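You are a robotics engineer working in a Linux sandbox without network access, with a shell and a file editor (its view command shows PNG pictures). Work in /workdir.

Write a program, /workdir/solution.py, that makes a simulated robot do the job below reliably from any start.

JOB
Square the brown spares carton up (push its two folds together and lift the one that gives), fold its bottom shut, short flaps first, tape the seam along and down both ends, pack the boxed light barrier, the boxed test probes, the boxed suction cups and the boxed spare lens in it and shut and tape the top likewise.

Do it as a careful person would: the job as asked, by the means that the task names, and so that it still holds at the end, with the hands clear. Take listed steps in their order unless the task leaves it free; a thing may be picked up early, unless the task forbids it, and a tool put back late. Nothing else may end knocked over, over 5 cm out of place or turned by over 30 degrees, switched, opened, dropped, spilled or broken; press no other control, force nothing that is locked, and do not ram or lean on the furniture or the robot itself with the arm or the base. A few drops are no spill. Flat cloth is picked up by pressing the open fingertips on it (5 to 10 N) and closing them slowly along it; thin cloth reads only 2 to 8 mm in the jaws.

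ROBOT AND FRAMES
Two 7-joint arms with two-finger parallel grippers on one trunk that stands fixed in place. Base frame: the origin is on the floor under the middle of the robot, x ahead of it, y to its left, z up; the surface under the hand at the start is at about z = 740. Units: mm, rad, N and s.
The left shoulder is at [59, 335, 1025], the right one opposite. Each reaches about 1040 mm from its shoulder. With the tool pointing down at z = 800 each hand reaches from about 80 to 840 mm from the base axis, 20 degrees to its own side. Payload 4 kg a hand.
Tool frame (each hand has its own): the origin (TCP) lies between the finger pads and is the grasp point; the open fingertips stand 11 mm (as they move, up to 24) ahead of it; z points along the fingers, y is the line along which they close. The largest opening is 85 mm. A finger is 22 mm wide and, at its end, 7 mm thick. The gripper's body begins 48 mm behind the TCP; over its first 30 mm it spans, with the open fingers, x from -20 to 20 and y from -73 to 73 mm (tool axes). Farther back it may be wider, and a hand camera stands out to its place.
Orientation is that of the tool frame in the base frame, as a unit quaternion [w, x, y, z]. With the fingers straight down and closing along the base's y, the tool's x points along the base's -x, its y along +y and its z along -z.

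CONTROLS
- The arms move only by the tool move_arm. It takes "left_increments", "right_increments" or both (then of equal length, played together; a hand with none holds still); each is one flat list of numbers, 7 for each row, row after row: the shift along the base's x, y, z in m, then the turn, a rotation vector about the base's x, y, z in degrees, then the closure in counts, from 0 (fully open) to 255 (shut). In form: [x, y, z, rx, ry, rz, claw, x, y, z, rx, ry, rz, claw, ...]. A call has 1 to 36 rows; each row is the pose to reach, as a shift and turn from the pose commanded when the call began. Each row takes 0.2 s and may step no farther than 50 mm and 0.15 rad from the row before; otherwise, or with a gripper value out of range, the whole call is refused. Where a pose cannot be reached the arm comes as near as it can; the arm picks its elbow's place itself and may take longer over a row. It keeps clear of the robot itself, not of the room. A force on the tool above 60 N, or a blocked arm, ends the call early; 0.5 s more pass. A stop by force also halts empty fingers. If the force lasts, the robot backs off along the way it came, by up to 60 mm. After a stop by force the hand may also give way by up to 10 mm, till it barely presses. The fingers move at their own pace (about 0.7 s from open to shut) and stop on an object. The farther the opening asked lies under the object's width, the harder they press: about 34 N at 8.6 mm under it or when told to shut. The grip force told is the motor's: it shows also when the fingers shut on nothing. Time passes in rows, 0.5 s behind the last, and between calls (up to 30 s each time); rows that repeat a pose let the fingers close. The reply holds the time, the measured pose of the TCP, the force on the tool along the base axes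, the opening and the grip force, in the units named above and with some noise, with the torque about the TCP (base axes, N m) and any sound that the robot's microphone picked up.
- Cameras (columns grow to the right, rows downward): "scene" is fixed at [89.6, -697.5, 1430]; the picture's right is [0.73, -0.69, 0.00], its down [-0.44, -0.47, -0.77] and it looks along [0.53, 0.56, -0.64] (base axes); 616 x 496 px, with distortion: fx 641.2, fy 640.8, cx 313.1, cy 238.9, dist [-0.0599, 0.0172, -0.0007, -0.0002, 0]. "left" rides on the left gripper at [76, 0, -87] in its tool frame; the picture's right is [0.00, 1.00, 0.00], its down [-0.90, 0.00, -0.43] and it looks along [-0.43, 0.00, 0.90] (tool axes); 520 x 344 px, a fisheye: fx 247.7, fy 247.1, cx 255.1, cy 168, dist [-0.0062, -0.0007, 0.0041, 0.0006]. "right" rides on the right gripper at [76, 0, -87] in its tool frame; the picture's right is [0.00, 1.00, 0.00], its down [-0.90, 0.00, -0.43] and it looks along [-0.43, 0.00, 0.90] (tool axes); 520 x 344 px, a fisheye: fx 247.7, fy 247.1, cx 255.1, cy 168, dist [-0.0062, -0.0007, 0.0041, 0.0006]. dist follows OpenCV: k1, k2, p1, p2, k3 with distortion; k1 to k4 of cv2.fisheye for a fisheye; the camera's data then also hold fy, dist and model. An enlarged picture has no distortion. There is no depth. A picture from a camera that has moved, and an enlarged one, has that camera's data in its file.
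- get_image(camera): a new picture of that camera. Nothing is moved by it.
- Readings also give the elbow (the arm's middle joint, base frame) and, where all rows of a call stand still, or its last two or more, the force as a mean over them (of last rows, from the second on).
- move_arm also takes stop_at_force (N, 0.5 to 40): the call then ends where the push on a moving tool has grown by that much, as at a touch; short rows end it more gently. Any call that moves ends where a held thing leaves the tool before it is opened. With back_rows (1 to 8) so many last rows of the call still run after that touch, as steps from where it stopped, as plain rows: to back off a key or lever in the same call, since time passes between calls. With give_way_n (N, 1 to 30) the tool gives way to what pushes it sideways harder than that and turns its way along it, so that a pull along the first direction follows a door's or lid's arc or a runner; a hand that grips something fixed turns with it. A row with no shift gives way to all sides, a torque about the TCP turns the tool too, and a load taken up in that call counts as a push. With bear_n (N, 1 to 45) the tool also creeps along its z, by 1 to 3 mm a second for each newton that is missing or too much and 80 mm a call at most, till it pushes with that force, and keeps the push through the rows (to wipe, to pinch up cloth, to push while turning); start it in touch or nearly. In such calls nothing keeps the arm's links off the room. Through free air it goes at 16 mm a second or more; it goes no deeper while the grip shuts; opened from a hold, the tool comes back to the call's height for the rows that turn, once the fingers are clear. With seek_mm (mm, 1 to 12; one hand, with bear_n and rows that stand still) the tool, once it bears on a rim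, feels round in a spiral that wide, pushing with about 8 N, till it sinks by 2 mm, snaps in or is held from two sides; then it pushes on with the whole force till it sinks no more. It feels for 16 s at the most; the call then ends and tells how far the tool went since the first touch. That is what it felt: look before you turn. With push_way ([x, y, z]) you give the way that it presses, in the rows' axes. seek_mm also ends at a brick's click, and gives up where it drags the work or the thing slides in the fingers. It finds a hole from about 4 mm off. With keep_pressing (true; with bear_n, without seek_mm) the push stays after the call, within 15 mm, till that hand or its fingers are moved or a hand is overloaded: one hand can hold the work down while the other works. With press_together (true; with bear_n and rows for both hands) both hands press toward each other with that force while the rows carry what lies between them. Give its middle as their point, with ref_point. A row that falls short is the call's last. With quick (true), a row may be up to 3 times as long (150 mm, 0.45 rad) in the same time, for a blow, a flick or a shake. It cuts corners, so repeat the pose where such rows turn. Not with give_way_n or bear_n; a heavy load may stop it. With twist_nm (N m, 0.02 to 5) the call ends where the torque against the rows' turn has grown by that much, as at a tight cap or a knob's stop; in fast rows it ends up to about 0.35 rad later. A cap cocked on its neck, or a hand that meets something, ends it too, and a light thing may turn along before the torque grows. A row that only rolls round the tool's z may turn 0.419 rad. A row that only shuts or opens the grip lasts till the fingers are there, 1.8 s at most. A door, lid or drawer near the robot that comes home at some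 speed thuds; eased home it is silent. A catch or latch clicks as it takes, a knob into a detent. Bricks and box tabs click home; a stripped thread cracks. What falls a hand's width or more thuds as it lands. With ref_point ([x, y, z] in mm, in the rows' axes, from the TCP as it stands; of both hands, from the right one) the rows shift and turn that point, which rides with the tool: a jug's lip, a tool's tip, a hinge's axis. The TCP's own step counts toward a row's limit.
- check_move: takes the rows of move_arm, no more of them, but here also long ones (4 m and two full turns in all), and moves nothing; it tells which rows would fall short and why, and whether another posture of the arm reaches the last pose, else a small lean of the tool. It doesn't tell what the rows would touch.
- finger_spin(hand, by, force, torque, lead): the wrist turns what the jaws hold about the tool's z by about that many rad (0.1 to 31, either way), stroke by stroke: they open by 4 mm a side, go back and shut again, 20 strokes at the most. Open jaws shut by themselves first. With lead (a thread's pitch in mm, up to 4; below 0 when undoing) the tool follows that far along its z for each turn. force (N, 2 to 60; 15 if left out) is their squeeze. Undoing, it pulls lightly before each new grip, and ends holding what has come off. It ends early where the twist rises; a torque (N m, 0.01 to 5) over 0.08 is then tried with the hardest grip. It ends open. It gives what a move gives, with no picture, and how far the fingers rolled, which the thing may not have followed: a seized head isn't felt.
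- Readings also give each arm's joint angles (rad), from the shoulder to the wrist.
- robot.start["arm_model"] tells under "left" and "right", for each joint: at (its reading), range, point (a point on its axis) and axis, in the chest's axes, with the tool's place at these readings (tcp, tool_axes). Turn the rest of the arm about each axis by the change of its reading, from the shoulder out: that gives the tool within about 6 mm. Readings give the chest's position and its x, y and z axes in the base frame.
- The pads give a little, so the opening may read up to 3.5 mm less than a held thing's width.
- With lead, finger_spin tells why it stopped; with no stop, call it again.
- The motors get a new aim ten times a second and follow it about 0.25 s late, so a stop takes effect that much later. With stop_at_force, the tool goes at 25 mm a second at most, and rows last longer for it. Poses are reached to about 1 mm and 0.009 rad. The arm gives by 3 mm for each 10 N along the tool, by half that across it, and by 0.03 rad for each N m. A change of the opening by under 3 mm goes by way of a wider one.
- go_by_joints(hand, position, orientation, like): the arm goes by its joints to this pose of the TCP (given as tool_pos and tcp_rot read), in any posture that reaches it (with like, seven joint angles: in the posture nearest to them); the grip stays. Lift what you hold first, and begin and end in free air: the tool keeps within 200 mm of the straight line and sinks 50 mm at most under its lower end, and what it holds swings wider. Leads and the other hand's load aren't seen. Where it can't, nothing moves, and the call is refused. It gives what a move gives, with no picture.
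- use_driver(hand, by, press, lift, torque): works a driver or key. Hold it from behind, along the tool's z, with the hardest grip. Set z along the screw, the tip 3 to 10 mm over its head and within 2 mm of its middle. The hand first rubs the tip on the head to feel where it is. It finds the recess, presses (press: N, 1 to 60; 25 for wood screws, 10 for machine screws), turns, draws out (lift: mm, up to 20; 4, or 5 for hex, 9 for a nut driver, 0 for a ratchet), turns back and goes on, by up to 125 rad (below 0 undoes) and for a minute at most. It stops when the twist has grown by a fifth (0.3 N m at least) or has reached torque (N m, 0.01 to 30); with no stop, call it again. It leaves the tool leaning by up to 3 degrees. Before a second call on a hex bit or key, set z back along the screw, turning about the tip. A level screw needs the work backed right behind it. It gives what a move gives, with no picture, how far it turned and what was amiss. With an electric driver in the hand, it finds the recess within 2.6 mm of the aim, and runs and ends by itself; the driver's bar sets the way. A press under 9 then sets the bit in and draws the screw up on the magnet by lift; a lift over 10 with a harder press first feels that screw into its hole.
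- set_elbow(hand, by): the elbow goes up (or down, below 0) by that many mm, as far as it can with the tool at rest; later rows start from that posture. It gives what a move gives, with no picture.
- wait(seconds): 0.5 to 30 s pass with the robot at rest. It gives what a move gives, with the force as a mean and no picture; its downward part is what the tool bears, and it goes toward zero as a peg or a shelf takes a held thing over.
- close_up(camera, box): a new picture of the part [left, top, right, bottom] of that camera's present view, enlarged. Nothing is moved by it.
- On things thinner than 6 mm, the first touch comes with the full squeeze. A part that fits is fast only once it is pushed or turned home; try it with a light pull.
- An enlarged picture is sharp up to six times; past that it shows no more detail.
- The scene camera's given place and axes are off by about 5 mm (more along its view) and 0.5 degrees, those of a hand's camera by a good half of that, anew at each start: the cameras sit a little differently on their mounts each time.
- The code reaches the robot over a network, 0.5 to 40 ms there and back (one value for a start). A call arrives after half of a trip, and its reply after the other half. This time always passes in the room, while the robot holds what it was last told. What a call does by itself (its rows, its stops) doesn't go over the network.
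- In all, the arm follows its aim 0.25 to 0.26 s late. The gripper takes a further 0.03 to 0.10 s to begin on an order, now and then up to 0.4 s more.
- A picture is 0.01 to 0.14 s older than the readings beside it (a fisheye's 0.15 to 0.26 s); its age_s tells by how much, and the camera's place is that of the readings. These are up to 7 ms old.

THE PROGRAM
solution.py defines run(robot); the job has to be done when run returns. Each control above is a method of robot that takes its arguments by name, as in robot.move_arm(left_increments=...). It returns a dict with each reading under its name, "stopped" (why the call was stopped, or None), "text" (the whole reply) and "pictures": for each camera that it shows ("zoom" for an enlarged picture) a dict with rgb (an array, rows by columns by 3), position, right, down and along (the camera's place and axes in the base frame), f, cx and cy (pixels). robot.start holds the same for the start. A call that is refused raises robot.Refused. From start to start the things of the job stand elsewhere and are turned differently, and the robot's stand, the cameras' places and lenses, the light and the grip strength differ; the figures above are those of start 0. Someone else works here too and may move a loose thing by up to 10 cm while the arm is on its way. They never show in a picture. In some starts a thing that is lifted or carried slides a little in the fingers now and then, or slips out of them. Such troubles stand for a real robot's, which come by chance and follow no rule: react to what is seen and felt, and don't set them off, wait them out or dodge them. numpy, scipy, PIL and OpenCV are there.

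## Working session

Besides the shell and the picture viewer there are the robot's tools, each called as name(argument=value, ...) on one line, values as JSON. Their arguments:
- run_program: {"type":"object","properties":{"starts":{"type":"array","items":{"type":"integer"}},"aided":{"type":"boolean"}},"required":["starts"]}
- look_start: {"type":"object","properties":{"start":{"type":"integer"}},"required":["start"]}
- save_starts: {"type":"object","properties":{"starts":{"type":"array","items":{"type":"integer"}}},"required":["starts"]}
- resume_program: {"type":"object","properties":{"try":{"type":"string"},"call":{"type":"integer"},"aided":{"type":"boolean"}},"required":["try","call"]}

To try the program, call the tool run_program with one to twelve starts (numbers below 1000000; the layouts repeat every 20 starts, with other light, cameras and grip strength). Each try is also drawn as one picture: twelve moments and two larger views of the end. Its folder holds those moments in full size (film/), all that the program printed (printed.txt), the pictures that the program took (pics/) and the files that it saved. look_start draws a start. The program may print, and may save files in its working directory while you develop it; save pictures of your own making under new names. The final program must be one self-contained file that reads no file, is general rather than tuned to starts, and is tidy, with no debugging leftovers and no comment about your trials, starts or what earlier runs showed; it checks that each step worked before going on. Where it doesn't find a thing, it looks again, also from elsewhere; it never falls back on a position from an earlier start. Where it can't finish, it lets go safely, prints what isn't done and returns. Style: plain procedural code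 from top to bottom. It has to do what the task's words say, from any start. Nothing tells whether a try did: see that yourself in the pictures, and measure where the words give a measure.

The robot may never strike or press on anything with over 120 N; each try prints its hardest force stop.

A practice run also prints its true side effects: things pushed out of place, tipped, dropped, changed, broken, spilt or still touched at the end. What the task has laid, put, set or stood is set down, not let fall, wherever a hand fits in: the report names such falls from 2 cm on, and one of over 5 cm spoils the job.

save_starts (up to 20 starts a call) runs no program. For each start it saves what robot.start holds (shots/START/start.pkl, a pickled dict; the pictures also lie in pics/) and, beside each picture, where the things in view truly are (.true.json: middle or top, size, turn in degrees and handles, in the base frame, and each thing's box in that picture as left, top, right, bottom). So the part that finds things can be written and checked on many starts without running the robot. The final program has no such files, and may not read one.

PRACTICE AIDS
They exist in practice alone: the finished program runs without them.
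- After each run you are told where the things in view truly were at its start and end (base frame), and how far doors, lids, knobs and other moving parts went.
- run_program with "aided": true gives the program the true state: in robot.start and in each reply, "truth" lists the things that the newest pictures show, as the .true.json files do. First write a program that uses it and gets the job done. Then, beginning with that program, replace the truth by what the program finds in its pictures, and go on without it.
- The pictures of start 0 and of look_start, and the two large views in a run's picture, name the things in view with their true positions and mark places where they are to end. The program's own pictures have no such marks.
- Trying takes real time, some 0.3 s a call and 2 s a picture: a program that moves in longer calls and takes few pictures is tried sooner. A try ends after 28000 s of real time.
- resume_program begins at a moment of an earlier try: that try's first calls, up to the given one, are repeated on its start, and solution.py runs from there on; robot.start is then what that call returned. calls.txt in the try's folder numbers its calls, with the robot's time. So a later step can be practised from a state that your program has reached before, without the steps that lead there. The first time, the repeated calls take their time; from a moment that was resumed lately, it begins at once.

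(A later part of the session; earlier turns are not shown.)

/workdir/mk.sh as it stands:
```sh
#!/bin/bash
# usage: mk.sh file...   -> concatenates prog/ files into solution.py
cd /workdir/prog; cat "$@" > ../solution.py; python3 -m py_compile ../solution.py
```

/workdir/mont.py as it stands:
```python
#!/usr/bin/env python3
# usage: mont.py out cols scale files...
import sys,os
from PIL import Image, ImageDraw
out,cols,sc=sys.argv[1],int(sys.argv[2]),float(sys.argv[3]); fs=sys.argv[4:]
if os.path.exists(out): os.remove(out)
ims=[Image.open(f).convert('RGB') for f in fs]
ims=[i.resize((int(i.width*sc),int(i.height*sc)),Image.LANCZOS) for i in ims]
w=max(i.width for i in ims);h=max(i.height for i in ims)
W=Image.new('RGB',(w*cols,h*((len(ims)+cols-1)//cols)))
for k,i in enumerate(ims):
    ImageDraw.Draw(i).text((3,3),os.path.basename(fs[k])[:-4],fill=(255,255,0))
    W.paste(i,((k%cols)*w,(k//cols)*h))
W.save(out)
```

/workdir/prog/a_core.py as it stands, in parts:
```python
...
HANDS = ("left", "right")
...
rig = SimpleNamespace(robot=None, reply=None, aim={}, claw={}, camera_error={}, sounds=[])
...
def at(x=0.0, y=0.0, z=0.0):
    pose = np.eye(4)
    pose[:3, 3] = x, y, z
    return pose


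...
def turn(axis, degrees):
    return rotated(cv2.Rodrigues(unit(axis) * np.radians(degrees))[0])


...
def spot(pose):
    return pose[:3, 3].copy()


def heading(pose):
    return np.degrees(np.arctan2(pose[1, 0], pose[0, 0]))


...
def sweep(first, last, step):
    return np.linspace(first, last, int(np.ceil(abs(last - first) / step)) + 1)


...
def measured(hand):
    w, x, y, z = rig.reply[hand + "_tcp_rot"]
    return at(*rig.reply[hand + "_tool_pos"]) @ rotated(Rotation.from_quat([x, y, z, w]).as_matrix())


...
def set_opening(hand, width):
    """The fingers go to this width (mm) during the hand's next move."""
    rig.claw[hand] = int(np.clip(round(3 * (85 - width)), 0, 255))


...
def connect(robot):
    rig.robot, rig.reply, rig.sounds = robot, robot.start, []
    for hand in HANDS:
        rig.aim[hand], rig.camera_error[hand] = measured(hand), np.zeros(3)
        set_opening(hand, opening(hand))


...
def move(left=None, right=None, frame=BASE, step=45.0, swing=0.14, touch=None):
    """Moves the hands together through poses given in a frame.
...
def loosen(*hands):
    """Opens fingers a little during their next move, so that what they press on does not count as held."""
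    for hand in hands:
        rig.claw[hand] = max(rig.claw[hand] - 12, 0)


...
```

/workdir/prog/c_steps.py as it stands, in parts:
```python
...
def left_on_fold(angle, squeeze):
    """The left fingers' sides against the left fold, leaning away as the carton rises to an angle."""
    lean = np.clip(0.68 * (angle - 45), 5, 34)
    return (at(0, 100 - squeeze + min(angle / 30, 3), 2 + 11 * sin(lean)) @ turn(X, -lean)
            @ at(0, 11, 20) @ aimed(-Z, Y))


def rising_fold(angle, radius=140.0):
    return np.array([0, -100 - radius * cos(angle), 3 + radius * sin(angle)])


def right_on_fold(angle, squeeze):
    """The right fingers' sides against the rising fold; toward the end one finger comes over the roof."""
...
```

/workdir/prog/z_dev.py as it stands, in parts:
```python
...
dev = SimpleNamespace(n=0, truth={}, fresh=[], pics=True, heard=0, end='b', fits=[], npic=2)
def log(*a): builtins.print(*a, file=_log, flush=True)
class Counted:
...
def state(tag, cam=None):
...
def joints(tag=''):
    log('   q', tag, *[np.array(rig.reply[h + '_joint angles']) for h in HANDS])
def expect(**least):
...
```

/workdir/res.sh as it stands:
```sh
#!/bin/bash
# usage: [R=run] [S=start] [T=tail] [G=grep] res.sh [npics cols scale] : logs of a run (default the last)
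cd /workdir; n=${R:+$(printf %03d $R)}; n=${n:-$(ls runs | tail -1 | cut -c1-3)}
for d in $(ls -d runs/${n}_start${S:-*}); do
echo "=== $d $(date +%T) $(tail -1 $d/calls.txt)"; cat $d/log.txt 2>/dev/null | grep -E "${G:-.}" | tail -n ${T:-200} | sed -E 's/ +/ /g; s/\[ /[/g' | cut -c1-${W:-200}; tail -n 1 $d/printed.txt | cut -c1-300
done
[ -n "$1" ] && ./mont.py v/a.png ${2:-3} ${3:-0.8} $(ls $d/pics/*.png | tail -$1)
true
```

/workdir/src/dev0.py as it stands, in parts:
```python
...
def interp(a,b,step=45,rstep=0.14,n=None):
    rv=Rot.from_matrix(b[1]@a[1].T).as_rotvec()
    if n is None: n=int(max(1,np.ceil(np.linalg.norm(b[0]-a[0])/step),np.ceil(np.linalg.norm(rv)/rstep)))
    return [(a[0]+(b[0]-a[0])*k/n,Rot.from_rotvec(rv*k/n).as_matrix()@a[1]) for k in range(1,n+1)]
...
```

run_program(starts=[24,21,26,34], aided=true)

```text
start 24: the program ran to its end; ended at 182 s after 118 calls; force stops 0; side effects: none; picture: runs/046_start24/film.png
truly, at the start (base frame, mm): brown spares carton middle [453.0, -171.0, 742.0], turned -79.0 degrees; boxed light barrier middle [315.0, 10.0, 756.0], turned -53.0 degrees; brown spares carton inside top [409.0, -180.0, 813.0], turned -79.0 degrees; boxed test probes middle [457.0, 158.0, 753.0], turned 103.0 degrees; boxed suction cups middle [507.0, 38.0, 757.0], turned -11.0 degrees; boxed spare lens middle [637.0, 83.0, 760.0], turned -53.0 degrees; brown spares carton back wall middle [479.0, -308.0, 751.0], turned to 178.0 degrees (shut 90.0, open 0.0); brown spares carton back top flap middle [564.0, -292.0, 751.0], turned to 0.0 degrees (shut 90.0, open 0.0); brown spares carton right wall middle [485.0, -338.0, 744.0], turned to 2.0 degrees (shut 90.0, open 0.0); brown spares carton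 back bottom flap middle [394.0, -325.0, 751.0], turned to 0.0 degrees (shut 90.0, open 0.0); brown spares carton right top flap middle [566.0, -322.0, 744.0], turned to -0.0 degrees (shut 90.0, open 0.0); brown spares carton left wall middle [447.0, -141.0, 748.0], turned to 2.0 degrees (shut 90.0, open 0.0); brown spares carton right bottom flap middle [404.0, -354.0, 744.0], turned to -0.0 degrees (shut 90.0, open 0.0); brown spares carton front top flap middle [537.0, -155.0, 742.0], turned to 0.0 degrees (shut 90.0, open 0.0); brown spares carton left top flap middle [528.0, -126.0, 748.0], turned to 0.0 degrees (shut 90.0, open 0.0); brown spares carton front bottom flap middle [368.0, -187.0, 742.0], turned to 0.0 degrees (shut 90.0, open 0.0)
truly, at the end (base frame, mm): brown spares carton middle [494.0, -7.0, 742.0], turned -99.0 degrees; boxed light barrier middle [321.0, 56.0, 756.0], turned -50.0 degrees; brown spares carton inside top [450.0, 0.0, 813.0], turned -99.0 degrees; boxed test probes middle [457.0, 158.0, 753.0], turned 103.0 degrees; boxed suction cups middle [551.0, 134.0, 757.0], turned -11.0 degrees; boxed spare lens middle [647.0, 99.0, 760.0], turned -51.0 degrees; brown spares carton back wall middle [478.0, -107.0, 843.0], turned to 136.2 degrees (shut 90.0, open 0.0); brown spares carton left wall middle [502.0, 43.0, 794.0], turned to 43.8 degrees (shut 90.0, open 0.0); brown spares carton back top flap middle [563.0, -120.0, 843.0], turned to 0.0 degrees (shut 90.0, open 0.0); brown spares carton back bottom flap middle [393.0, -93.0, 843.0], turned to 0.0 degrees (shut 90.0, open 0.0); brown spares carton left top flap middle [583.0, 30.0, 794.0], turned to 0.1 degrees (shut 90.0, open 0.0); brown spares carton left bottom flap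 middle [420.0, 56.0, 793.0], turned to 0.3 degrees (shut 90.0, open 0.0); red tape gun middle [439.0, -566.0, 769.0], turned 10.0 degrees; brown spares carton right wall middle [470.0, -157.0, 791.0], turned to 43.8 degrees (shut 90.0, open 0.0); brown spares carton right top flap middle [551.0, -170.0, 791.0], turned to -0.0 degrees (shut 90.0, open 0.0); brown spares carton front top flap middle [579.0, -21.0, 743.0], turned to 1.2 degrees (shut 90.0, open 0.0)
truly, parts that move: brown spares carton back wall turns from 90 (shut) to 0 (open) degrees: 178 at the start, 83.2 to 178 on the way, 136.2 at the end; brown spares carton back top flap turns from 90 (shut) to 0 (open) degrees: 0 at the start, 0 to 0 on the way, 0 at the end; brown spares carton right wall turns from 90 (shut) to 0 (open) degrees: 2 at the start, 2 to 96.8 on the way, 43.8 at the end; brown spares carton back bottom flap turns from 90 (shut) to 0 (open) degrees: 0 at the start, 0 to 0 on the way, 0 at the end; brown spares carton right top flap turns from 90 (shut) to 0 (open) degrees: -0 at the start, -0 to -0 on the way, -0 at the end; brown spares carton left wall turns from 90 (shut) to 0 (open) degrees: 2 at the start, 2 to 96.8 on the way, 43.8 at the end; brown spares carton right bottom flap turns from 90 (shut) to 0 (open) degrees: -0 at the start, -0 to -0 on the way, -0 at the end; brown spares carton front top flap turns from 90 (shut) to 0 (open) degrees: 0 at the start, 0 to 1.6 on the way, 1.2 at the end
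Stopped: the carton does not stay open. Not done: square the carton up, fold the bottom shut, tape the bottom, turn the carton over, pack the boxes, fold the top shut, tape the top.

start 21: the program ran to its end; ended at 241 s after 152 calls; force stops 0; side effects: none; picture: runs/046_start21/film.png
truly, at the start (base frame, mm): brown spares carton middle [406.0, -206.0, 742.0], turned -74.0 degrees; boxed light barrier middle [523.0, 174.0, 756.0], turned 17.0 degrees; brown spares carton inside top [363.0, -219.0, 813.0], turned -74.0 degrees; boxed test probes middle [375.0, -1.0, 753.0], turned 136.0 degrees; boxed suction cups middle [492.0, 66.0, 757.0], turned 0.0 degrees; boxed spare lens middle [488.0, -38.0, 760.0], turned -153.0 degrees; brown spares carton right wall middle [453.0, -370.0, 744.0], turned to 2.0 degrees (shut 90.0, open 0.0); brown spares carton back wall middle [444.0, -341.0, 751.0], turned to 178.0 degrees (shut 90.0, open 0.0); brown spares carton right top flap middle [532.0, -347.0, 744.0], turned to -0.0 degrees (shut 90.0, open 0.0); brown spares carton back top flap middle [527.0, -317.0, 751.0], turned to 0.0 degrees (shut 90.0, open 0.0); brown spares carton right bottom flap middle [373.0, -392.0, 744.0], turned to -0.0 degrees (shut 90.0, open 0.0); red tape gun middle [489.0, -566.0, 769.0], turned 10.0 degrees; brown spares carton back bottom flap middle [361.0, -365.0, 751.0], turned to 0.0 degrees (shut 90.0, open 0.0); brown spares carton left wall middle [397.0, -177.0, 748.0], turned to 2.0 degrees (shut 90.0, open 0.0); brown spares carton left top flap middle [477.0, -155.0, 748.0], turned to 0.0 degrees (shut 90.0, open 0.0); cream tape roll middle [380.0, 260.0, 764.0], turned -90.0 degrees
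truly, at the end (base frame, mm): boxed light barrier middle [523.0, 174.0, 756.0], turned 17.0 degrees; brown spares carton inside top [429.0, -1.0, 813.0], turned -95.0 degrees; boxed test probes middle [357.0, 125.0, 753.0], turned -174.0 degrees; boxed suction cups middle [562.0, 110.0, 757.0], turned -6.0 degrees; boxed spare lens middle [426.0, 141.0, 760.0], turned -156.0 degrees; brown spares carton back wall middle [466.0, -106.0, 841.0], turned to 137.2 degrees (shut 90.0, open 0.0); brown spares carton left wall middle [478.0, 46.0, 793.0], turned to 42.8 degrees (shut 90.0, open 0.0); brown spares carton back bottom flap middle [379.0, -100.0, 841.0], turned to 0.0 degrees (shut 90.0, open 0.0); brown spares carton back top flap middle [552.0, -113.0, 841.0], turned to 0.0 degrees (shut 90.0, open 0.0); brown spares carton left bottom flap middle [396.0, 52.0, 793.0], turned to 0.2 degrees (shut 90.0, open 0.0); brown spares carton left top flap middle [560.0, 39.0, 793.0], turned to 0.2 degrees (shut 90.0, open 0.0); red tape gun middle [489.0, -566.0, 769.0], turned 10.0 degrees; brown spares carton right wall middle [462.0, -156.0, 790.0], turned to 42.8 degrees (shut 90.0, open 0.0); brown spares carton right top flap middle [544.0, -163.0, 790.0], turned to -0.0 degrees (shut 90.0, open 0.0); brown spares carton front bottom flap middle [388.0, 3.0, 742.0], turned to 0.2 degrees (shut 90.0, open 0.0); brown spares carton front top flap middle [560.0, -11.0, 743.0], turned to 1.3 degrees (shut 90.0, open 0.0)
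truly, parts that move: brown spares carton right wall turns from 90 (shut) to 0 (open) degrees: 2 at the start, 2 to 98.3 on the way, 42.8 at the end; brown spares carton back wall turns from 90 (shut) to 0 (open) degrees: 178 at the start, 81.7 to 178 on the way, 137.2 at the end; brown spares carton right top flap turns from 90 (shut) to 0 (open) degrees: -0 at the start, -0 to -0 on the way, -0 at the end; brown spares carton back top flap turns from 90 (shut) to 0 (open) degrees: 0 at the start, 0 to 0 on the way, 0 at the end; brown spares carton right bottom flap turns from 90 (shut) to 0 (open) degrees: -0 at the start, -0 to -0 on the way, -0 at the end; brown spares carton back bottom flap turns from 90 (shut) to 0 (open) degrees: 0 at the start, 0 to 0 on the way, 0 at the end; brown spares carton left wall turns from 90 (shut) to 0 (open) degrees: 2 at the start, 2 to 98.3 on the way, 42.8 at the end; brown spares carton left top flap turns from 90 (shut) to 0 (open) degrees: 0 at the start, 0 to 0.4 on the way, 0.2 at the end
Stopped: the carton does not stay open. Not done: square the carton up, fold the bottom shut, tape the bottom, turn the carton over, pack the boxes, fold the top shut, tape the top.

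start 26: the program ran to its end; ended at 220 s after 143 calls; force stops 0; side effects: none; picture: runs/046_start26/film.png
truly, at the start (base frame, mm): brown spares carton middle [381.0, -188.0, 742.0], turned 0.0 degrees; boxed light barrier middle [230.0, 56.0, 756.0], turned 88.0 degrees; brown spares carton inside top [381.0, -232.0, 813.0], turned 0.0 degrees; boxed test probes middle [436.0, 71.0, 753.0], turned -71.0 degrees; boxed suction cups middle [357.0, 75.0, 757.0], turned 101.0 degrees; boxed spare lens middle [561.0, 163.0, 760.0], turned 80.0 degrees; brown spares carton back bottom flap middle [521.0, -273.0, 751.0], turned to 0.0 degrees (shut 90.0, open 0.0); red tape gun middle [389.0, -516.0, 769.0], turned 10.0 degrees; brown spares carton front bottom flap middle [381.0, -274.0, 742.0], turned to 0.0 degrees (shut 90.0, open 0.0); brown spares carton back wall middle [521.0, -187.0, 751.0], turned to 178.0 degrees (shut 90.0, open 0.0); brown spares carton left bottom flap middle [351.0, -270.0, 748.0], turned to 0.0 degrees (shut 90.0, open 0.0); cream tape roll middle [550.0, 300.0, 764.0], turned -90.0 degrees; brown spares carton back top flap middle [520.0, -101.0, 751.0], turned to 0.0 degrees (shut 90.0, open 0.0); leaflet middle [734.0, -165.0, 873.0], turned -85.0 degrees; brown spares carton front top flap middle [381.0, -101.0, 742.0], turned to 0.0 degrees (shut 90.0, open 0.0); brown spares carton left top flap middle [350.0, -105.0, 748.0], turned to 0.0 degrees (shut 90.0, open 0.0)
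truly, at the end (base frame, mm): brown spares carton middle [469.0, 34.0, 742.0], turned -91.0 degrees; boxed light barrier middle [230.0, 56.0, 756.0], turned 88.0 degrees; brown spares carton inside top [425.0, 35.0, 813.0], turned -91.0 degrees; boxed test probes middle [413.0, 174.0, 753.0], turned -75.0 degrees; boxed suction cups middle [354.0, 176.0, 757.0], turned 98.0 degrees; boxed spare lens middle [561.0, 163.0, 760.0], turned 80.0 degrees; brown spares carton back wall middle [468.0, -67.0, 842.0], turned to 136.4 degrees (shut 90.0, open 0.0); brown spares carton left wall middle [470.0, 84.0, 793.0], turned to 43.6 degrees (shut 90.0, open 0.0); brown spares carton back top flap middle [554.0, -69.0, 842.0], turned to 0.5 degrees (shut 90.0, open 0.0); brown spares carton back bottom flap middle [382.0, -66.0, 842.0], turned to 0.4 degrees (shut 90.0, open 0.0); brown spares carton left top flap middle [553.0, 83.0, 793.0], turned to 0.3 degrees (shut 90.0, open 0.0); brown spares carton left bottom flap middle [388.0, 86.0, 793.0], turned to 0.2 degrees (shut 90.0, open 0.0); red tape gun middle [389.0, -516.0, 769.0], turned 10.0 degrees; brown spares carton right wall middle [467.0, -118.0, 791.0], turned to 43.6 degrees (shut 90.0, open 0.0); brown spares carton front top flap middle [556.0, 32.0, 743.0], turned to 1.2 degrees (shut 90.0, open 0.0); brown spares carton front bottom flap middle [383.0, 35.0, 742.0], turned to 0.2 degrees (shut 90.0, open 0.0)
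truly, parts that move: brown spares carton back bottom flap turns from 90 (shut) to 0 (open) degrees: 0 at the start, 0 to 0.6 on the way, 0.4 at the end; brown spares carton front bottom flap turns from 90 (shut) to 0 (open) degrees: 0 at the start, 0 to 0.3 on the way, 0.2 at the end; brown spares carton back wall turns from 90 (shut) to 0 (open) degrees: 178 at the start, 82.5 to 178 on the way, 136.4 at the end; brown spares carton left bottom flap turns from 90 (shut) to 0 (open) degrees: 0 at the start, 0 to 0.2 on the way, 0.2 at the end; brown spares carton back top flap turns from 90 (shut) to 0 (open) degrees: 0 at the start, 0 to 0.6 on the way, 0.5 at the end; brown spares carton front top flap turns from 90 (shut) to 0 (open) degrees: 0 at the start, 0 to 1.3 on the way, 1.2 at the end; brown spares carton left top flap turns from 90 (shut) to 0 (open) degrees: 0 at the start, 0 to 0.4 on the way, 0.3 at the end; brown spares carton left wall turns from 90 (shut) to 0 (open) degrees: 2 at the start, 2 to 97.5 on the way, 43.6 at the end
Stopped: the carton does not stay open. Not done: square the carton up, fold the bottom shut, tape the bottom, turn the carton over, pack the boxes, fold the top shut, tape the top.

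start 34: the program ran to its end; ended at 201 s after 123 calls; force stops 0; side effects: none; picture: runs/046_start34/film.png
truly, at the start (base frame, mm): brown spares carton middle [397.0, -17.0, 742.0], turned -104.0 degrees; boxed light barrier middle [277.0, 192.0, 756.0], turned -119.0 degrees; brown spares carton inside top [354.0, -6.0, 813.0], turned -104.0 degrees; boxed test probes middle [397.0, 262.0, 753.0], turned -151.0 degrees; boxed suction cups middle [475.0, 162.0, 757.0], turned 31.0 degrees; boxed spare lens middle [513.0, 257.0, 760.0], turned 149.0 degrees; cream tape roll middle [550.0, 400.0, 764.0], turned -90.0 degrees; brown spares carton front top flap middle [480.0, -38.0, 742.0], turned to 0.0 degrees (shut 90.0, open 0.0); brown spares carton left top flap middle [484.0, -8.0, 748.0], turned to 0.0 degrees (shut 90.0, open 0.0); leaflet middle [749.0, -64.0, 873.0], turned -93.0 degrees; brown spares carton back top flap middle [446.0, -174.0, 751.0], turned to 0.0 degrees (shut 90.0, open 0.0); brown spares carton left wall middle [404.0, 13.0, 748.0], turned to 2.0 degrees (shut 90.0, open 0.0); brown spares carton back wall middle [362.0, -152.0, 751.0], turned to 178.0 degrees (shut 90.0, open 0.0); cream tape roll middle [280.0, 410.0, 764.0], turned -90.0 degrees; brown spares carton left bottom flap middle [324.0, 33.0, 748.0], turned to 0.0 degrees (shut 90.0, open 0.0); brown spares carton front bottom flap middle [313.0, 5.0, 742.0], turned to 0.0 degrees (shut 90.0, open 0.0)
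truly, at the end (base frame, mm): brown spares carton middle [491.0, 131.0, 742.0], turned -99.0 degrees; boxed light barrier middle [277.0, 192.0, 756.0], turned -119.0 degrees; brown spares carton inside top [447.0, 137.0, 813.0], turned -99.0 degrees; boxed test probes middle [396.0, 272.0, 753.0], turned -159.0 degrees; boxed suction cups middle [520.0, 249.0, 757.0], turned -9.0 degrees; boxed spare lens middle [515.0, 304.0, 760.0], turned 171.0 degrees; brown spares carton back bottom flap middle [390.0, 42.0, 841.0], turned to 0.2 degrees (shut 90.0, open 0.0); brown spares carton back wall middle [476.0, 29.0, 841.0], turned to 137.0 degrees (shut 90.0, open 0.0); brown spares carton back top flap middle [561.0, 16.0, 841.0], turned to 0.1 degrees (shut 90.0, open 0.0); brown spares carton right bottom flap middle [387.0, -8.0, 790.0], turned to -0.1 degrees (shut 90.0, open 0.0); red tape gun middle [389.0, -416.0, 769.0], turned 10.0 degrees; brown spares carton left bottom flap middle [417.0, 193.0, 793.0], turned to 0.1 degrees (shut 90.0, open 0.0); brown spares carton right wall middle [468.0, -20.0, 790.0], turned to 43.0 degrees (shut 90.0, open 0.0); brown spares carton left wall middle [499.0, 180.0, 793.0], turned to 43.0 degrees (shut 90.0, open 0.0); brown spares carton front bottom flap middle [406.0, 144.0, 742.0], turned to 0.1 degrees (shut 90.0, open 0.0); brown spares carton right top flap middle [550.0, -33.0, 790.0], turned to -0.0 degrees (shut 90.0, open 0.0)
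truly, parts that move: brown spares carton front top flap turns from 90 (shut) to 0 (open) degrees: 0 at the start, 0 to 3.1 on the way, 1.2 at the end; brown spares carton left top flap turns from 90 (shut) to 0 (open) degrees: 0 at the start, 0 to 0 on the way, 0 at the end; brown spares carton back top flap turns from 90 (shut) to 0 (open) degrees: 0 at the start, 0 to 0.1 on the way, 0.1 at the end; brown spares carton left wall turns from 90 (shut) to 0 (open) degrees: 2 at the start, 2 to 98 on the way, 43 at the end; brown spares carton back wall turns from 90 (shut) to 0 (open) degrees: 178 at the start, 82 to 178 on the way, 137 at the end; brown spares carton left bottom flap turns from 90 (shut) to 0 (open) degrees: 0 at the start, 0 to 0.1 on the way, 0.1 at the end; brown spares carton front bottom flap turns from 90 (shut) to 0 (open) degrees: 0 at the start, 0 to 0.1 on the way, 0.1 at the end; brown spares carton back bottom flap turns from 90 (shut) to 0 (open) degrees: 0 at the start, 0 to 0.2 on the way, 0.2 at the end
Stopped: the carton does not stay open. Not done: square the carton up, fold the bottom shut, tape the bottom, turn the carton over, pack the boxes, fold the top shut, tape the top.
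```

```bash
cd /workdir; cat > sum.sh <<'E'
#!/bin/bash
# usage: [R=run] [S=start] [T=tail] [G=grep] sum.sh : logs without the routine lines
cd /workdir; n=${R:+$(printf %03d $R)}; n=${n:-$(ls runs | tail -1 | cut -c1-3)}
for d in $(ls -d runs/${n}_start${S:-*}); do
echo "=== $d $(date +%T) $(tail -1 $d/calls.txt)"
grep -vE "q9.00|as much as was asked|^   (print|room|press|calibrated|touch)|^(pressed|gripped|put down|squeezed|down|pinched|near|shut|alone) |fit .* q(0.[7-9]|1.0)" $d/log.txt | grep -E "${G:-.}" | tail -n ${T:-200} | sed -E 's/ +/ /g; s/\[ /[/g; s/approached as far as the arm can: //; s/\(1 is at the shoulder\)//; s/the commanded pose is now the measured one//; s/([0-9])\.[0-9]([] ])/\1\2/g; s/([0-9])\.([] ])/\1\2/g' | cut -c1-${W:-170}
grep -v "^The carton" $d/printed.txt | tail -n 1 | cut -c1-150
done
E
chmod +x sum.sh; sed -i "s/    log('   q', tag, \*\[np.array(rig.reply\[h + '_joint angles'\]) for h in HANDS\])/    log('   q', tag, *[np.degrees(rig.reply[h + '_joint angles']).round().astype(int) for h in HANDS])/" prog/z_dev.py; ./sum.sh
```

```text
=== runs/046_start21 06:48:16 152 240.5 s get_image
VARIANT 0
STEP find the things
 plan 716 [470 -260] [470 -260] [450 -190]
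STEP square the carton up
slid t146 #100 F [-2 -0 8] [-0 -3 6] w 50 51 
slid t180 #119 F [-2 0 6] [-1 -1 9] w 50 51 
45 t214 #137 [465, -190, 742] -89 0 lw=43 F [0 5 2] [-0 -5 2] w 51 51 
95 t218 #139 [460, -189, 747] -90 3 lw=97 F [-0 3 7] [0 -1 0] w 56 56 
FAILED t240 #152 [474, -4, 742] -95 0 lw=43 F [-0 0 1] [0 -0 0] w 85 67 
 q the carton does not stay open [0 0 -0 1 -0 1 -1] [-1 0 -1 1 0 1 -0]
Stopped: the carton does not stay open. Not done: square the carton up, fold the bottom shut, tape the bottom, turn the carton over, pack the boxes, f
=== runs/046_start24 06:48:16 118 182.0 s get_image
VARIANT 1
STEP find the things
 plan 664 [439 -260] [470 -260] [450 -190]
STEP square the carton up
 stop: stopped in row 5 (left hand): the held thing left the tool;  F [-0 -1 2 ] [-0 0 -0]
slid t123 #85 F [-0 2 7] [1 2 6] w 50 51 
45 t157 #103 [469, -185, 742] -89 0 lw=43 F [-0 3 1] [0 -4 2] w 51 51 
95 t161 #105 [464, -184, 748] -91 3 lw=96 F [0 4 9] [-0 -1 1 ] w 56 55 
FAILED t182 #118 [494, -7, 742] -99 0 lw=44 F [0 0 0] [-0 -0 0 ] w 85 67 
 q the carton does not stay open [0 0 -0 1 -0 1 -1] [-0 0 -0 1 -0 1 -0]
Stopped: the carton does not stay open. Not done: square the carton up, fold the bottom shut, tape the bottom, turn the carton over, pack the boxes, f
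=== runs/046_start26 06:48:16 143 220.0 s get_image
VARIANT 1
STEP find the things
 plan 644 [419 -223] [470 -223] [450 -190]
STEP square the carton up
slid t96 #68 F [1 3 7] [3 1 9] w 50 51 
slid t103 #72 F [-2 1 6] [3 0 6] w 51 50 
slid t113 #79 F [-3 1 9] [2 -1 9] w 51 51 
slid t122 #85 F [-1 0 7] [4 -1 8] w 50 50 
slid t130 #91 F [-2 -0 6] [-4 0 8 ] w 51 50 
slid t159 #107 F [-1 -0 4] [2 -0 6 ] w 50 50 
45 t192 #125 [469, -151, 742] -89 0 lw=43 F [0 5 1] [-0 -4 1] w 51 52 
95 t196 #127 [467, -150, 748] -89 3 lw=97 F [1 4 7] [-0 -2 1] w 56 56 
 fit t215 carton [484 -38] -1 [-90] q0.55 err [16 -21] -0 th 44
FAILED t220 #143 [469, 34, 742] -91 0 lw=44 F [0 0 -0] [-0 -0 -0] w 85 68 
 q the carton does not stay open [0 0 -0 1 -0 1 -1] [-1 0 -1 1 -0 1 -0]
Stopped: the carton does not stay open. Not done: square the carton up, fold the bottom shut, tape the bottom, turn the carton over, pack the boxes, f
=== runs/046_start34 06:48:16 123 200.8 s get_image
VARIANT 0
STEP find the things
 plan 644 [419 -123] [470 -123] [450 -148]
STEP square the carton up
 stop: stopped in row 7 (left hand): the held thing left the tool;  F [-0 0 0] [0 0 0 ]
slid t104 #68 F [-2 2 7] [-2 -1 8] w 50 50 
45 t136 #86 [469, -35, 769] -91 16 lw=2 F [-1 19 -1] [0 -20 5] w 51 52 
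45 t166 #104 [468, -53, 742] -90 0 lw=44 F [-0 5 -0] [-0 -5 2] w 51 51 
95 t170 #106 [462, -54, 753] -93 4 lw=94 F [-0 3 5] [0 -1 0] w 55 56 
 fit t198 carton [480 67] 84 [-113] q0.67 err [40 -72] 3 th 43
 fit t201 carton [474 65] 86 [-114] q0.60 err [33 -74] 5 th 43
FAILED t201 #123 [491, 131, 742] -99 0 lw=43 F [0 -0 0 ] [0 0 -0] w 85 67 
 q the carton does not stay open [-0 0 -1 1 0 1 1] [-0 0 -0 1 -0 0 -0]
Stopped: the carton does not stay open. Not done: square the carton up, fold the bottom shut, tape the bottom, turn the carton over, pack the boxes, f
```

```bash
cd /workdir; grep -hE -A3 "^95" runs/046*/log.txt | sed -E 's/ +/ /g; s/the commanded.*F/F/' | cut -c1-170; grep -E -A2 "^95" runs/039_start{24,44,64}/log.txt -h | sed -E 's/ +/ /g; s/the commanded.*F/F/' | cut -c1-170; ./mont.py v/a.png 2 1.0 $(ls runs/046_start24/film/* | tail -3 | head -2) $(ls runs/046_start24/pics/*scene.png | tail -3 | head -2)
```

```text
95 t218 #139 [460, -189, 747] -90.0 3 lw=97 F [-0.9 3.6 7.7] [ 0.1 -1.5 0.5] w 56 56 
 stop: stopped in row 1 (right hand): the force on the tool changed by as much as was asked; F [-0.7 1.1 0.9] [ 0.4 -1.4 3.3]
 touch [ 2.2 0.7 -8.7]
alone t224 #142 F [0.5 0.5 0. ] [-5.3 0.6 20.5] w 63 62 
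--
95 t161 #105 [464, -184, 748] -91.0 3 lw=96 F [0.1 4.7 9.4] [-0.4 -1.8 1. ] w 56 55 
 stop: stopped in row 1 (right hand): the force on the tool changed by as much as was asked; F [-0.5 1.1 1. ] [-0.3 -0.5 2.8]
 touch [ 0.1 2.1 -8.6]
alone t167 #108 F [-0.2 -0.3 -0.1] [-2.6 0.6 16.4] w 63 61 
--
95 t196 #127 [467, -150, 748] -89.0 3 lw=97 F [1.1 4.4 7.3] [-0.7 -2. 1.5] w 56 56 
 stop: stopped in row 1 (right hand): the force on the tool changed by as much as was asked; F [-0.2 2. 0.8] [ 0.2 -1.7 0.5]
 touch [ 2.1 0.7 -8.8]
alone t201 #130 F [ 0.3 0.2 -0.5] [-3.1 0.7 16.6] w 63 61 
--
95 t170 #106 [462, -54, 753] -93.0 4 lw=94 F [-0.3 3.3 5.2] [ 0.5 -1.5 0.6] w 55 56 
 stop: stopped in row 1 (right hand): the force on the tool changed by as much as was asked; F [-0.8 0.9 0.2] [-0.8 -0.6 1.5]
 touch [ 1.3 1.6 -8.6]
alone t176 #109 F [ 0.3 0.2 -0.5] [-3.7 0.6 16. ] w 63 61 
95 t24 #8 [448, -171, 749] -81.0 3 bb=0 bt=0 bw=83.8 fb=0.1 lb=0 lt=0 lw=96.2 rb=-0 rt=-0 rw=96.2 F [-0.3 2.8 5.7] [ 0.7 -2. 0.5] w 56 56 
 stop: stopped in row 1 (right hand): the force on the tool changed by as much as was asked; F [0. 1.3 0.5] [ 1. -0.8 2.2]
 touch [-0.8 0.9 -7. ]
--
95 t22 #8 [448, -173, 752] -83.0 5 bb=0 bt=0 bw=84.9 fb=0.3 lb=0 lt=0 lw=95.1 rb=-0 rt=-0 rw=95.1 F [0.2 1. 5.9] [ 0.9 -1.1 0.4] w 55 56 
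 stop: stopped in row 1 (right hand): the force on the tool changed by as much as was asked; F [0.4 1.3 0.3] [-0.7 -0.7 2.8]
 touch [ 1.1 0.2 -5.8]
--
95 t24 #8 [446, -171, 751] -82.0 4 bb=0 bt=0 bw=85.2 fb=0.2 lb=0 lt=0 lw=94.8 rb=-0 rt=-0 rw=94.8 F [-1.6 4.2 8.6] [ 0.5 -1.9 1.4] w 56 56 
 stop: stopped in row 1 (right hand): the force on the tool changed by as much as was asked; F [0.6 1.1 0.7] [ 0.5 -1.6 2. ]
 touch [ 1.3 -0.3 -5.1]
```

View /workdir/v/a.png

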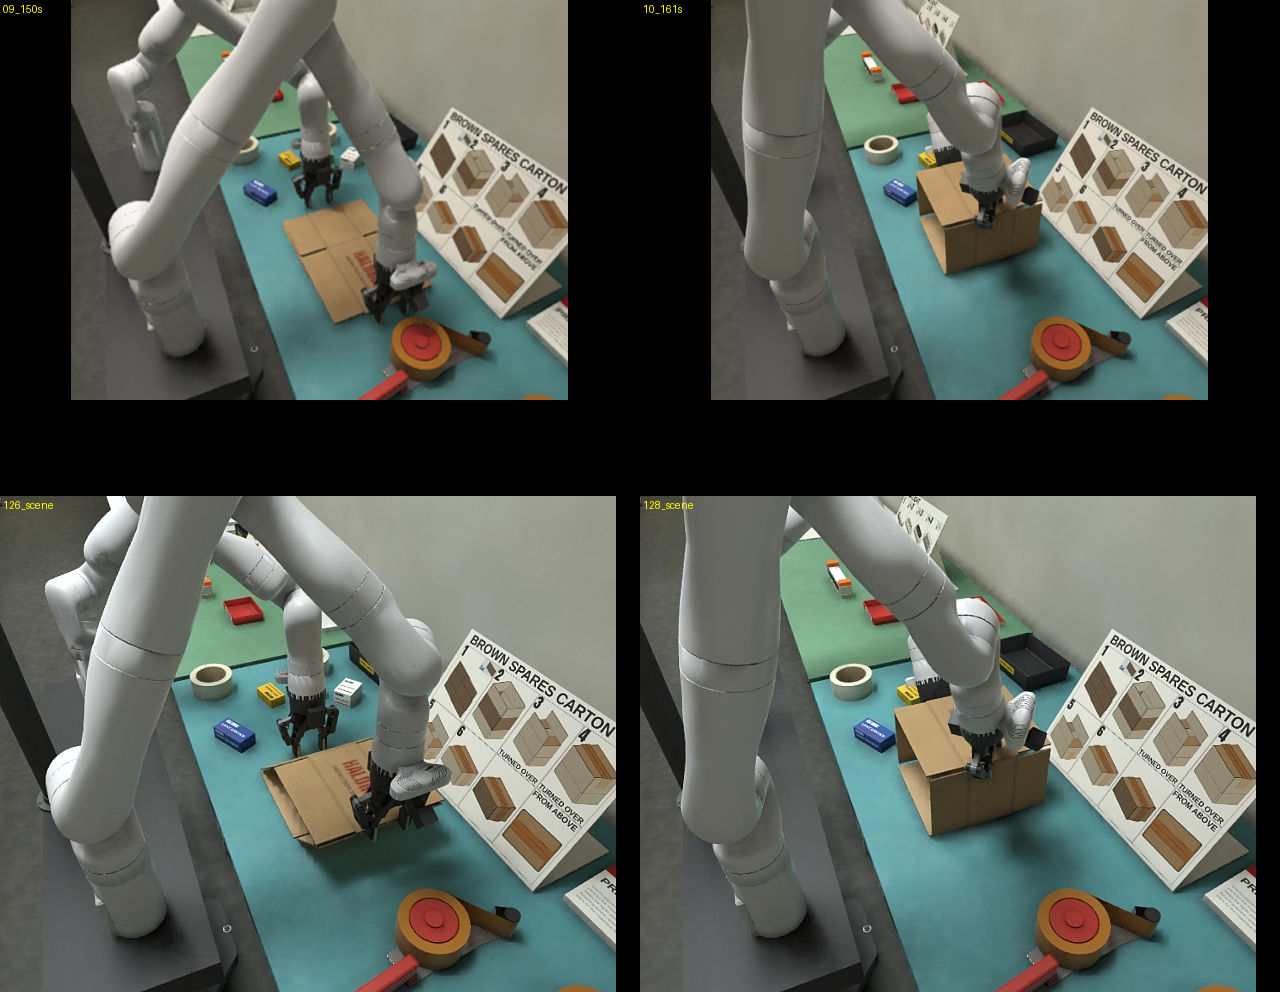

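```bash
cd /workdir; grep -hE "^(alone|over|bent|13)" runs/03[5-9]*/log.txt | sed -E 's/ +/ /g; s/ [lrbf][tb]=[-0-9.]+//g' | cut -c1-150 | head -5; grep "carton \[" runs/046_start21/log.txt | tail -1; cat > prog/x1.py <<'E'
def run(robot):
    dev.aided = True; connect(Counted(robot)); dev.tags = ('s',)
    floor = measured('right') @ np.linalg.inv(right_on_fold(95, 0)); floor = at(*spot(floor)[:2], 740) @ turn(Z, heading(floor)); log(spot(floor), heading(floor))
    set_opening('left', 55); set_opening('right', 55)
    loosen(*HANDS)
    move(right=at(z=-25) @ right_on_fold(95, 0), frame=floor, touch=6)
    touch = np.linalg.inv(floor) @ rig.aim["right"]
    state('s')
    move(right=at(z=-12) @ touch, frame=floor, step=6)
    state('s')
    left = left_on_fold(95, 0)
    loosen("left")
    move([at(0, 25, 20) @ left, at(0, 150, 190) @ left], frame=floor, step=[10, 45])
    state('s', 'right')
    loosen('right')
    for a, b in ((95, 95), (95, 102), (102, 110), (110, 120), (120, 134)):
        stages = [(angle, np.interp(angle, [110, 134], [12, 8])) for angle in sweep(a, b, 3.6)]
        move(right=[at(*(rising_fold(angle) - rising_fold(95) - depth * Z)) @ touch for angle, depth in stages], frame=floor)
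        log(b); state('s', 'right')
E
./mk.sh a_core.py b_vision.py c_steps.py z_dev.py x1.py
```

```text
alone t28 #12 [451, -169, 742] -79.0 0 bw=84.6 lw=95.4 rw=95.4 F [-0.3 0.2 -1.1] [-1.8 -0.6 7.1] w 62 56 
alone t27 #12 [453, -165, 742] -80.0 0 bw=86.9 lw=93.1 rw=93.1 F [ 0.4 0.5 -0.5] [ 0.1 -0.8 7.1] w 62 56 
alone t28 #12 [451, -167, 742] -81.0 0 bw=85.8 lw=94.2 rw=94.2 F [-0.4 -0.7 -0.4] [-2. -0.7 7.9] w 62 56 
alone t29 #12 [452, -170, 742] -80.0 0 bw=83.9 lw=96.1 rw=96.1 F [0.2 0. 0.1] [-4.3 0.6 20.4] w 62 57 
alone t30 #12 [450, -169, 742] -80.0 0 bw=85 lw=95 rw=95 F [0.9 0.3 0.2] [-5. 0. 20.6] w 62 58 
   fit t240 carton [469. -55.] -4.4 [-42.2] q0.94 err [-0.7 -0.2] 0.6 th 43
```

resume_program(try="046_start21", call=139, aided=true)

```text
start 21: the program ran to its end; ended at 227 s after 22 calls; force stops 0; side effects: sp carton right bottom is still touched; picture: runs/047_start21/film.png
truly, at the start (base frame, mm): brown spares carton middle [406.0, -206.0, 742.0], turned -74.0 degrees; boxed light barrier middle [523.0, 174.0, 756.0], turned 17.0 degrees; brown spares carton inside top [363.0, -219.0, 813.0], turned -74.0 degrees; boxed test probes middle [375.0, -1.0, 753.0], turned 136.0 degrees; boxed suction cups middle [492.0, 66.0, 757.0], turned 0.0 degrees; boxed spare lens middle [488.0, -38.0, 760.0], turned -153.0 degrees; brown spares carton right wall middle [453.0, -370.0, 744.0], turned to 2.0 degrees (shut 90.0, open 0.0); brown spares carton back wall middle [444.0, -341.0, 751.0], turned to 178.0 degrees (shut 90.0, open 0.0); brown spares carton right top flap middle [532.0, -347.0, 744.0], turned to -0.0 degrees (shut 90.0, open 0.0); brown spares carton back top flap middle [527.0, -317.0, 751.0],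 turned to 0.0 degrees (shut 90.0, open 0.0); brown spares carton right bottom flap middle [373.0, -392.0, 744.0], turned to -0.0 degrees (shut 90.0, open 0.0); red tape gun middle [489.0, -566.0, 769.0], turned 10.0 degrees; brown spares carton back bottom flap middle [361.0, -365.0, 751.0], turned to 0.0 degrees (shut 90.0, open 0.0); brown spares carton left wall middle [397.0, -177.0, 748.0], turned to 2.0 degrees (shut 90.0, open 0.0); brown spares carton left top flap middle [477.0, -155.0, 748.0], turned to 0.0 degrees (shut 90.0, open 0.0); cream tape roll middle [380.0, 260.0, 764.0], turned -90.0 degrees
truly, at the end (base frame, mm): brown spares carton middle [483.0, 28.0, 772.0], turned -84.0 degrees; boxed light barrier middle [523.0, 174.0, 756.0], turned 17.0 degrees; brown spares carton inside top [441.0, 2.0, 841.0], turned -84.0 degrees; boxed test probes middle [370.0, 39.0, 753.0], turned 136.0 degrees; boxed suction cups middle [561.0, 85.0, 757.0], turned 0.0 degrees; boxed spare lens middle [423.0, 125.0, 760.0], turned -153.0 degrees; brown spares carton right wall middle [500.0, -132.0, 770.0], turned to 41.1 degrees (shut 90.0, open 0.0); brown spares carton right bottom flap middle [418.0, -141.0, 770.0], turned to -0.5 degrees (shut 90.0, open 0.0); brown spares carton back wall middle [497.0, -101.0, 832.0], turned to 138.9 degrees (shut 90.0, open 0.0); brown spares carton back bottom flap middle [411.0, -110.0, 832.0], turned to 0.0 degrees (shut 90.0, open 0.0); brown spares carton left wall middle [480.0, 59.0, 834.0], turned to 41.1 degrees (shut 90.0, open 0.0); brown spares carton left top flap middle [562.0, 67.0, 834.0], turned to 0.0 degrees (shut 90.0, open 0.0); brown spares carton left bottom flap middle [398.0, 50.0, 834.0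], turned to 0.2 degrees (shut 90.0, open 0.0); brown spares carton right top flap middle [582.0, -124.0, 770.0], turned to -0.0 degrees (shut 90.0, open 0.0); brown spares carton back top flap middle [583.0, -92.0, 831.0], turned to -0.0 degrees (shut 90.0, open 0.0); brown spares carton front top flap middle [569.0, 36.0, 772.0], turned to 1.3 degrees (shut 90.0, open 0.0)
truly, parts that move: brown spares carton right wall turns from 90 (shut) to 0 (open) degrees: 2 at the start, 2 to 100.7 on the way, 41.1 at the end; brown spares carton back wall turns from 90 (shut) to 0 (open) degrees: 178 at the start, 79.3 to 178 on the way, 138.9 at the end; brown spares carton right top flap turns from 90 (shut) to 0 (open) degrees: -0 at the start, -0 to -0 on the way, -0 at the end; brown spares carton back top flap turns from 90 (shut) to 0 (open) degrees: 0 at the start, 0 to 0 on the way, -0 at the end; brown spares carton right bottom flap turns from 90 (shut) to 0 (open) degrees: -0 at the start, -0.6 to -0 on the way, -0.5 at the end; brown spares carton back bottom flap turns from 90 (shut) to 0 (open) degrees: 0 at the start, 0 to 0 on the way, 0 at the end; brown spares carton left wall turns from 90 (shut) to 0 (open) degrees: 2 at the start, 2 to 100.7 on the way, 41.1 at the end; brown spares carton left top flap turns from 90 (shut) to 0 (open) degrees: 0 at the start, 0 to 0 on the way, 0 at the end
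```

```bash
cd /workdir; ./res.sh; ./mont.py v/a.png 3 0.8 $(ls runs/047*/pics/*right.png | tail -6)
```

```text
=== runs/047_start21 06:54:32 161 227.4 s get_image
VARIANT 1
[478.4 -198.6 740. ] -0.3643367211169225
s t218 #2 [477, -185, 771] -93.0 10 lw=97 F [-5.6 20.2 0.9] [3.6 -23.4 4.3] w 55 60 
s t219 #4 [477, -185, 765] -93.0 6 lw=101 F [-5.4 21.8 0.2] [5.1 -24.4 3.4] w 55 60 
s t221 #7 [460, -53, 758] -77.0 9 lw=56 F [0.1 0.2 -0.5] [0.6 0.6 -0.5] w 63 59 
95
s t222 #10 [460, -53, 758] -76.0 10 lw=47 F [-0.1 -0.6 1.4] [-0.1 0.4 0.8] w 63 63 
102
s t223 #13 [461, -49, 759] -77.0 10 lw=46 F [0.1 -0.3 0.2] [1.1 -0.4 -0.4] w 63 63 
110
s t224 #16 [465, -32, 760] -79.0 10 lw=46 F [-0.7 -0.7 -1.1] [-0.2 -0.5 0.1] w 63 63 
120
s t226 #19 [474, -6, 763] -81.0 12 lw=44 F [0.1 -0.7 -0.6] [-0.2 -0.4 0.4] w 63 63 
134
s t227 #22 [483, 28, 772] -84.0 18 lw=41 F [-0.1 -0.7 0.6] [0.1 -0.6 -0.2] w 63 63 
```

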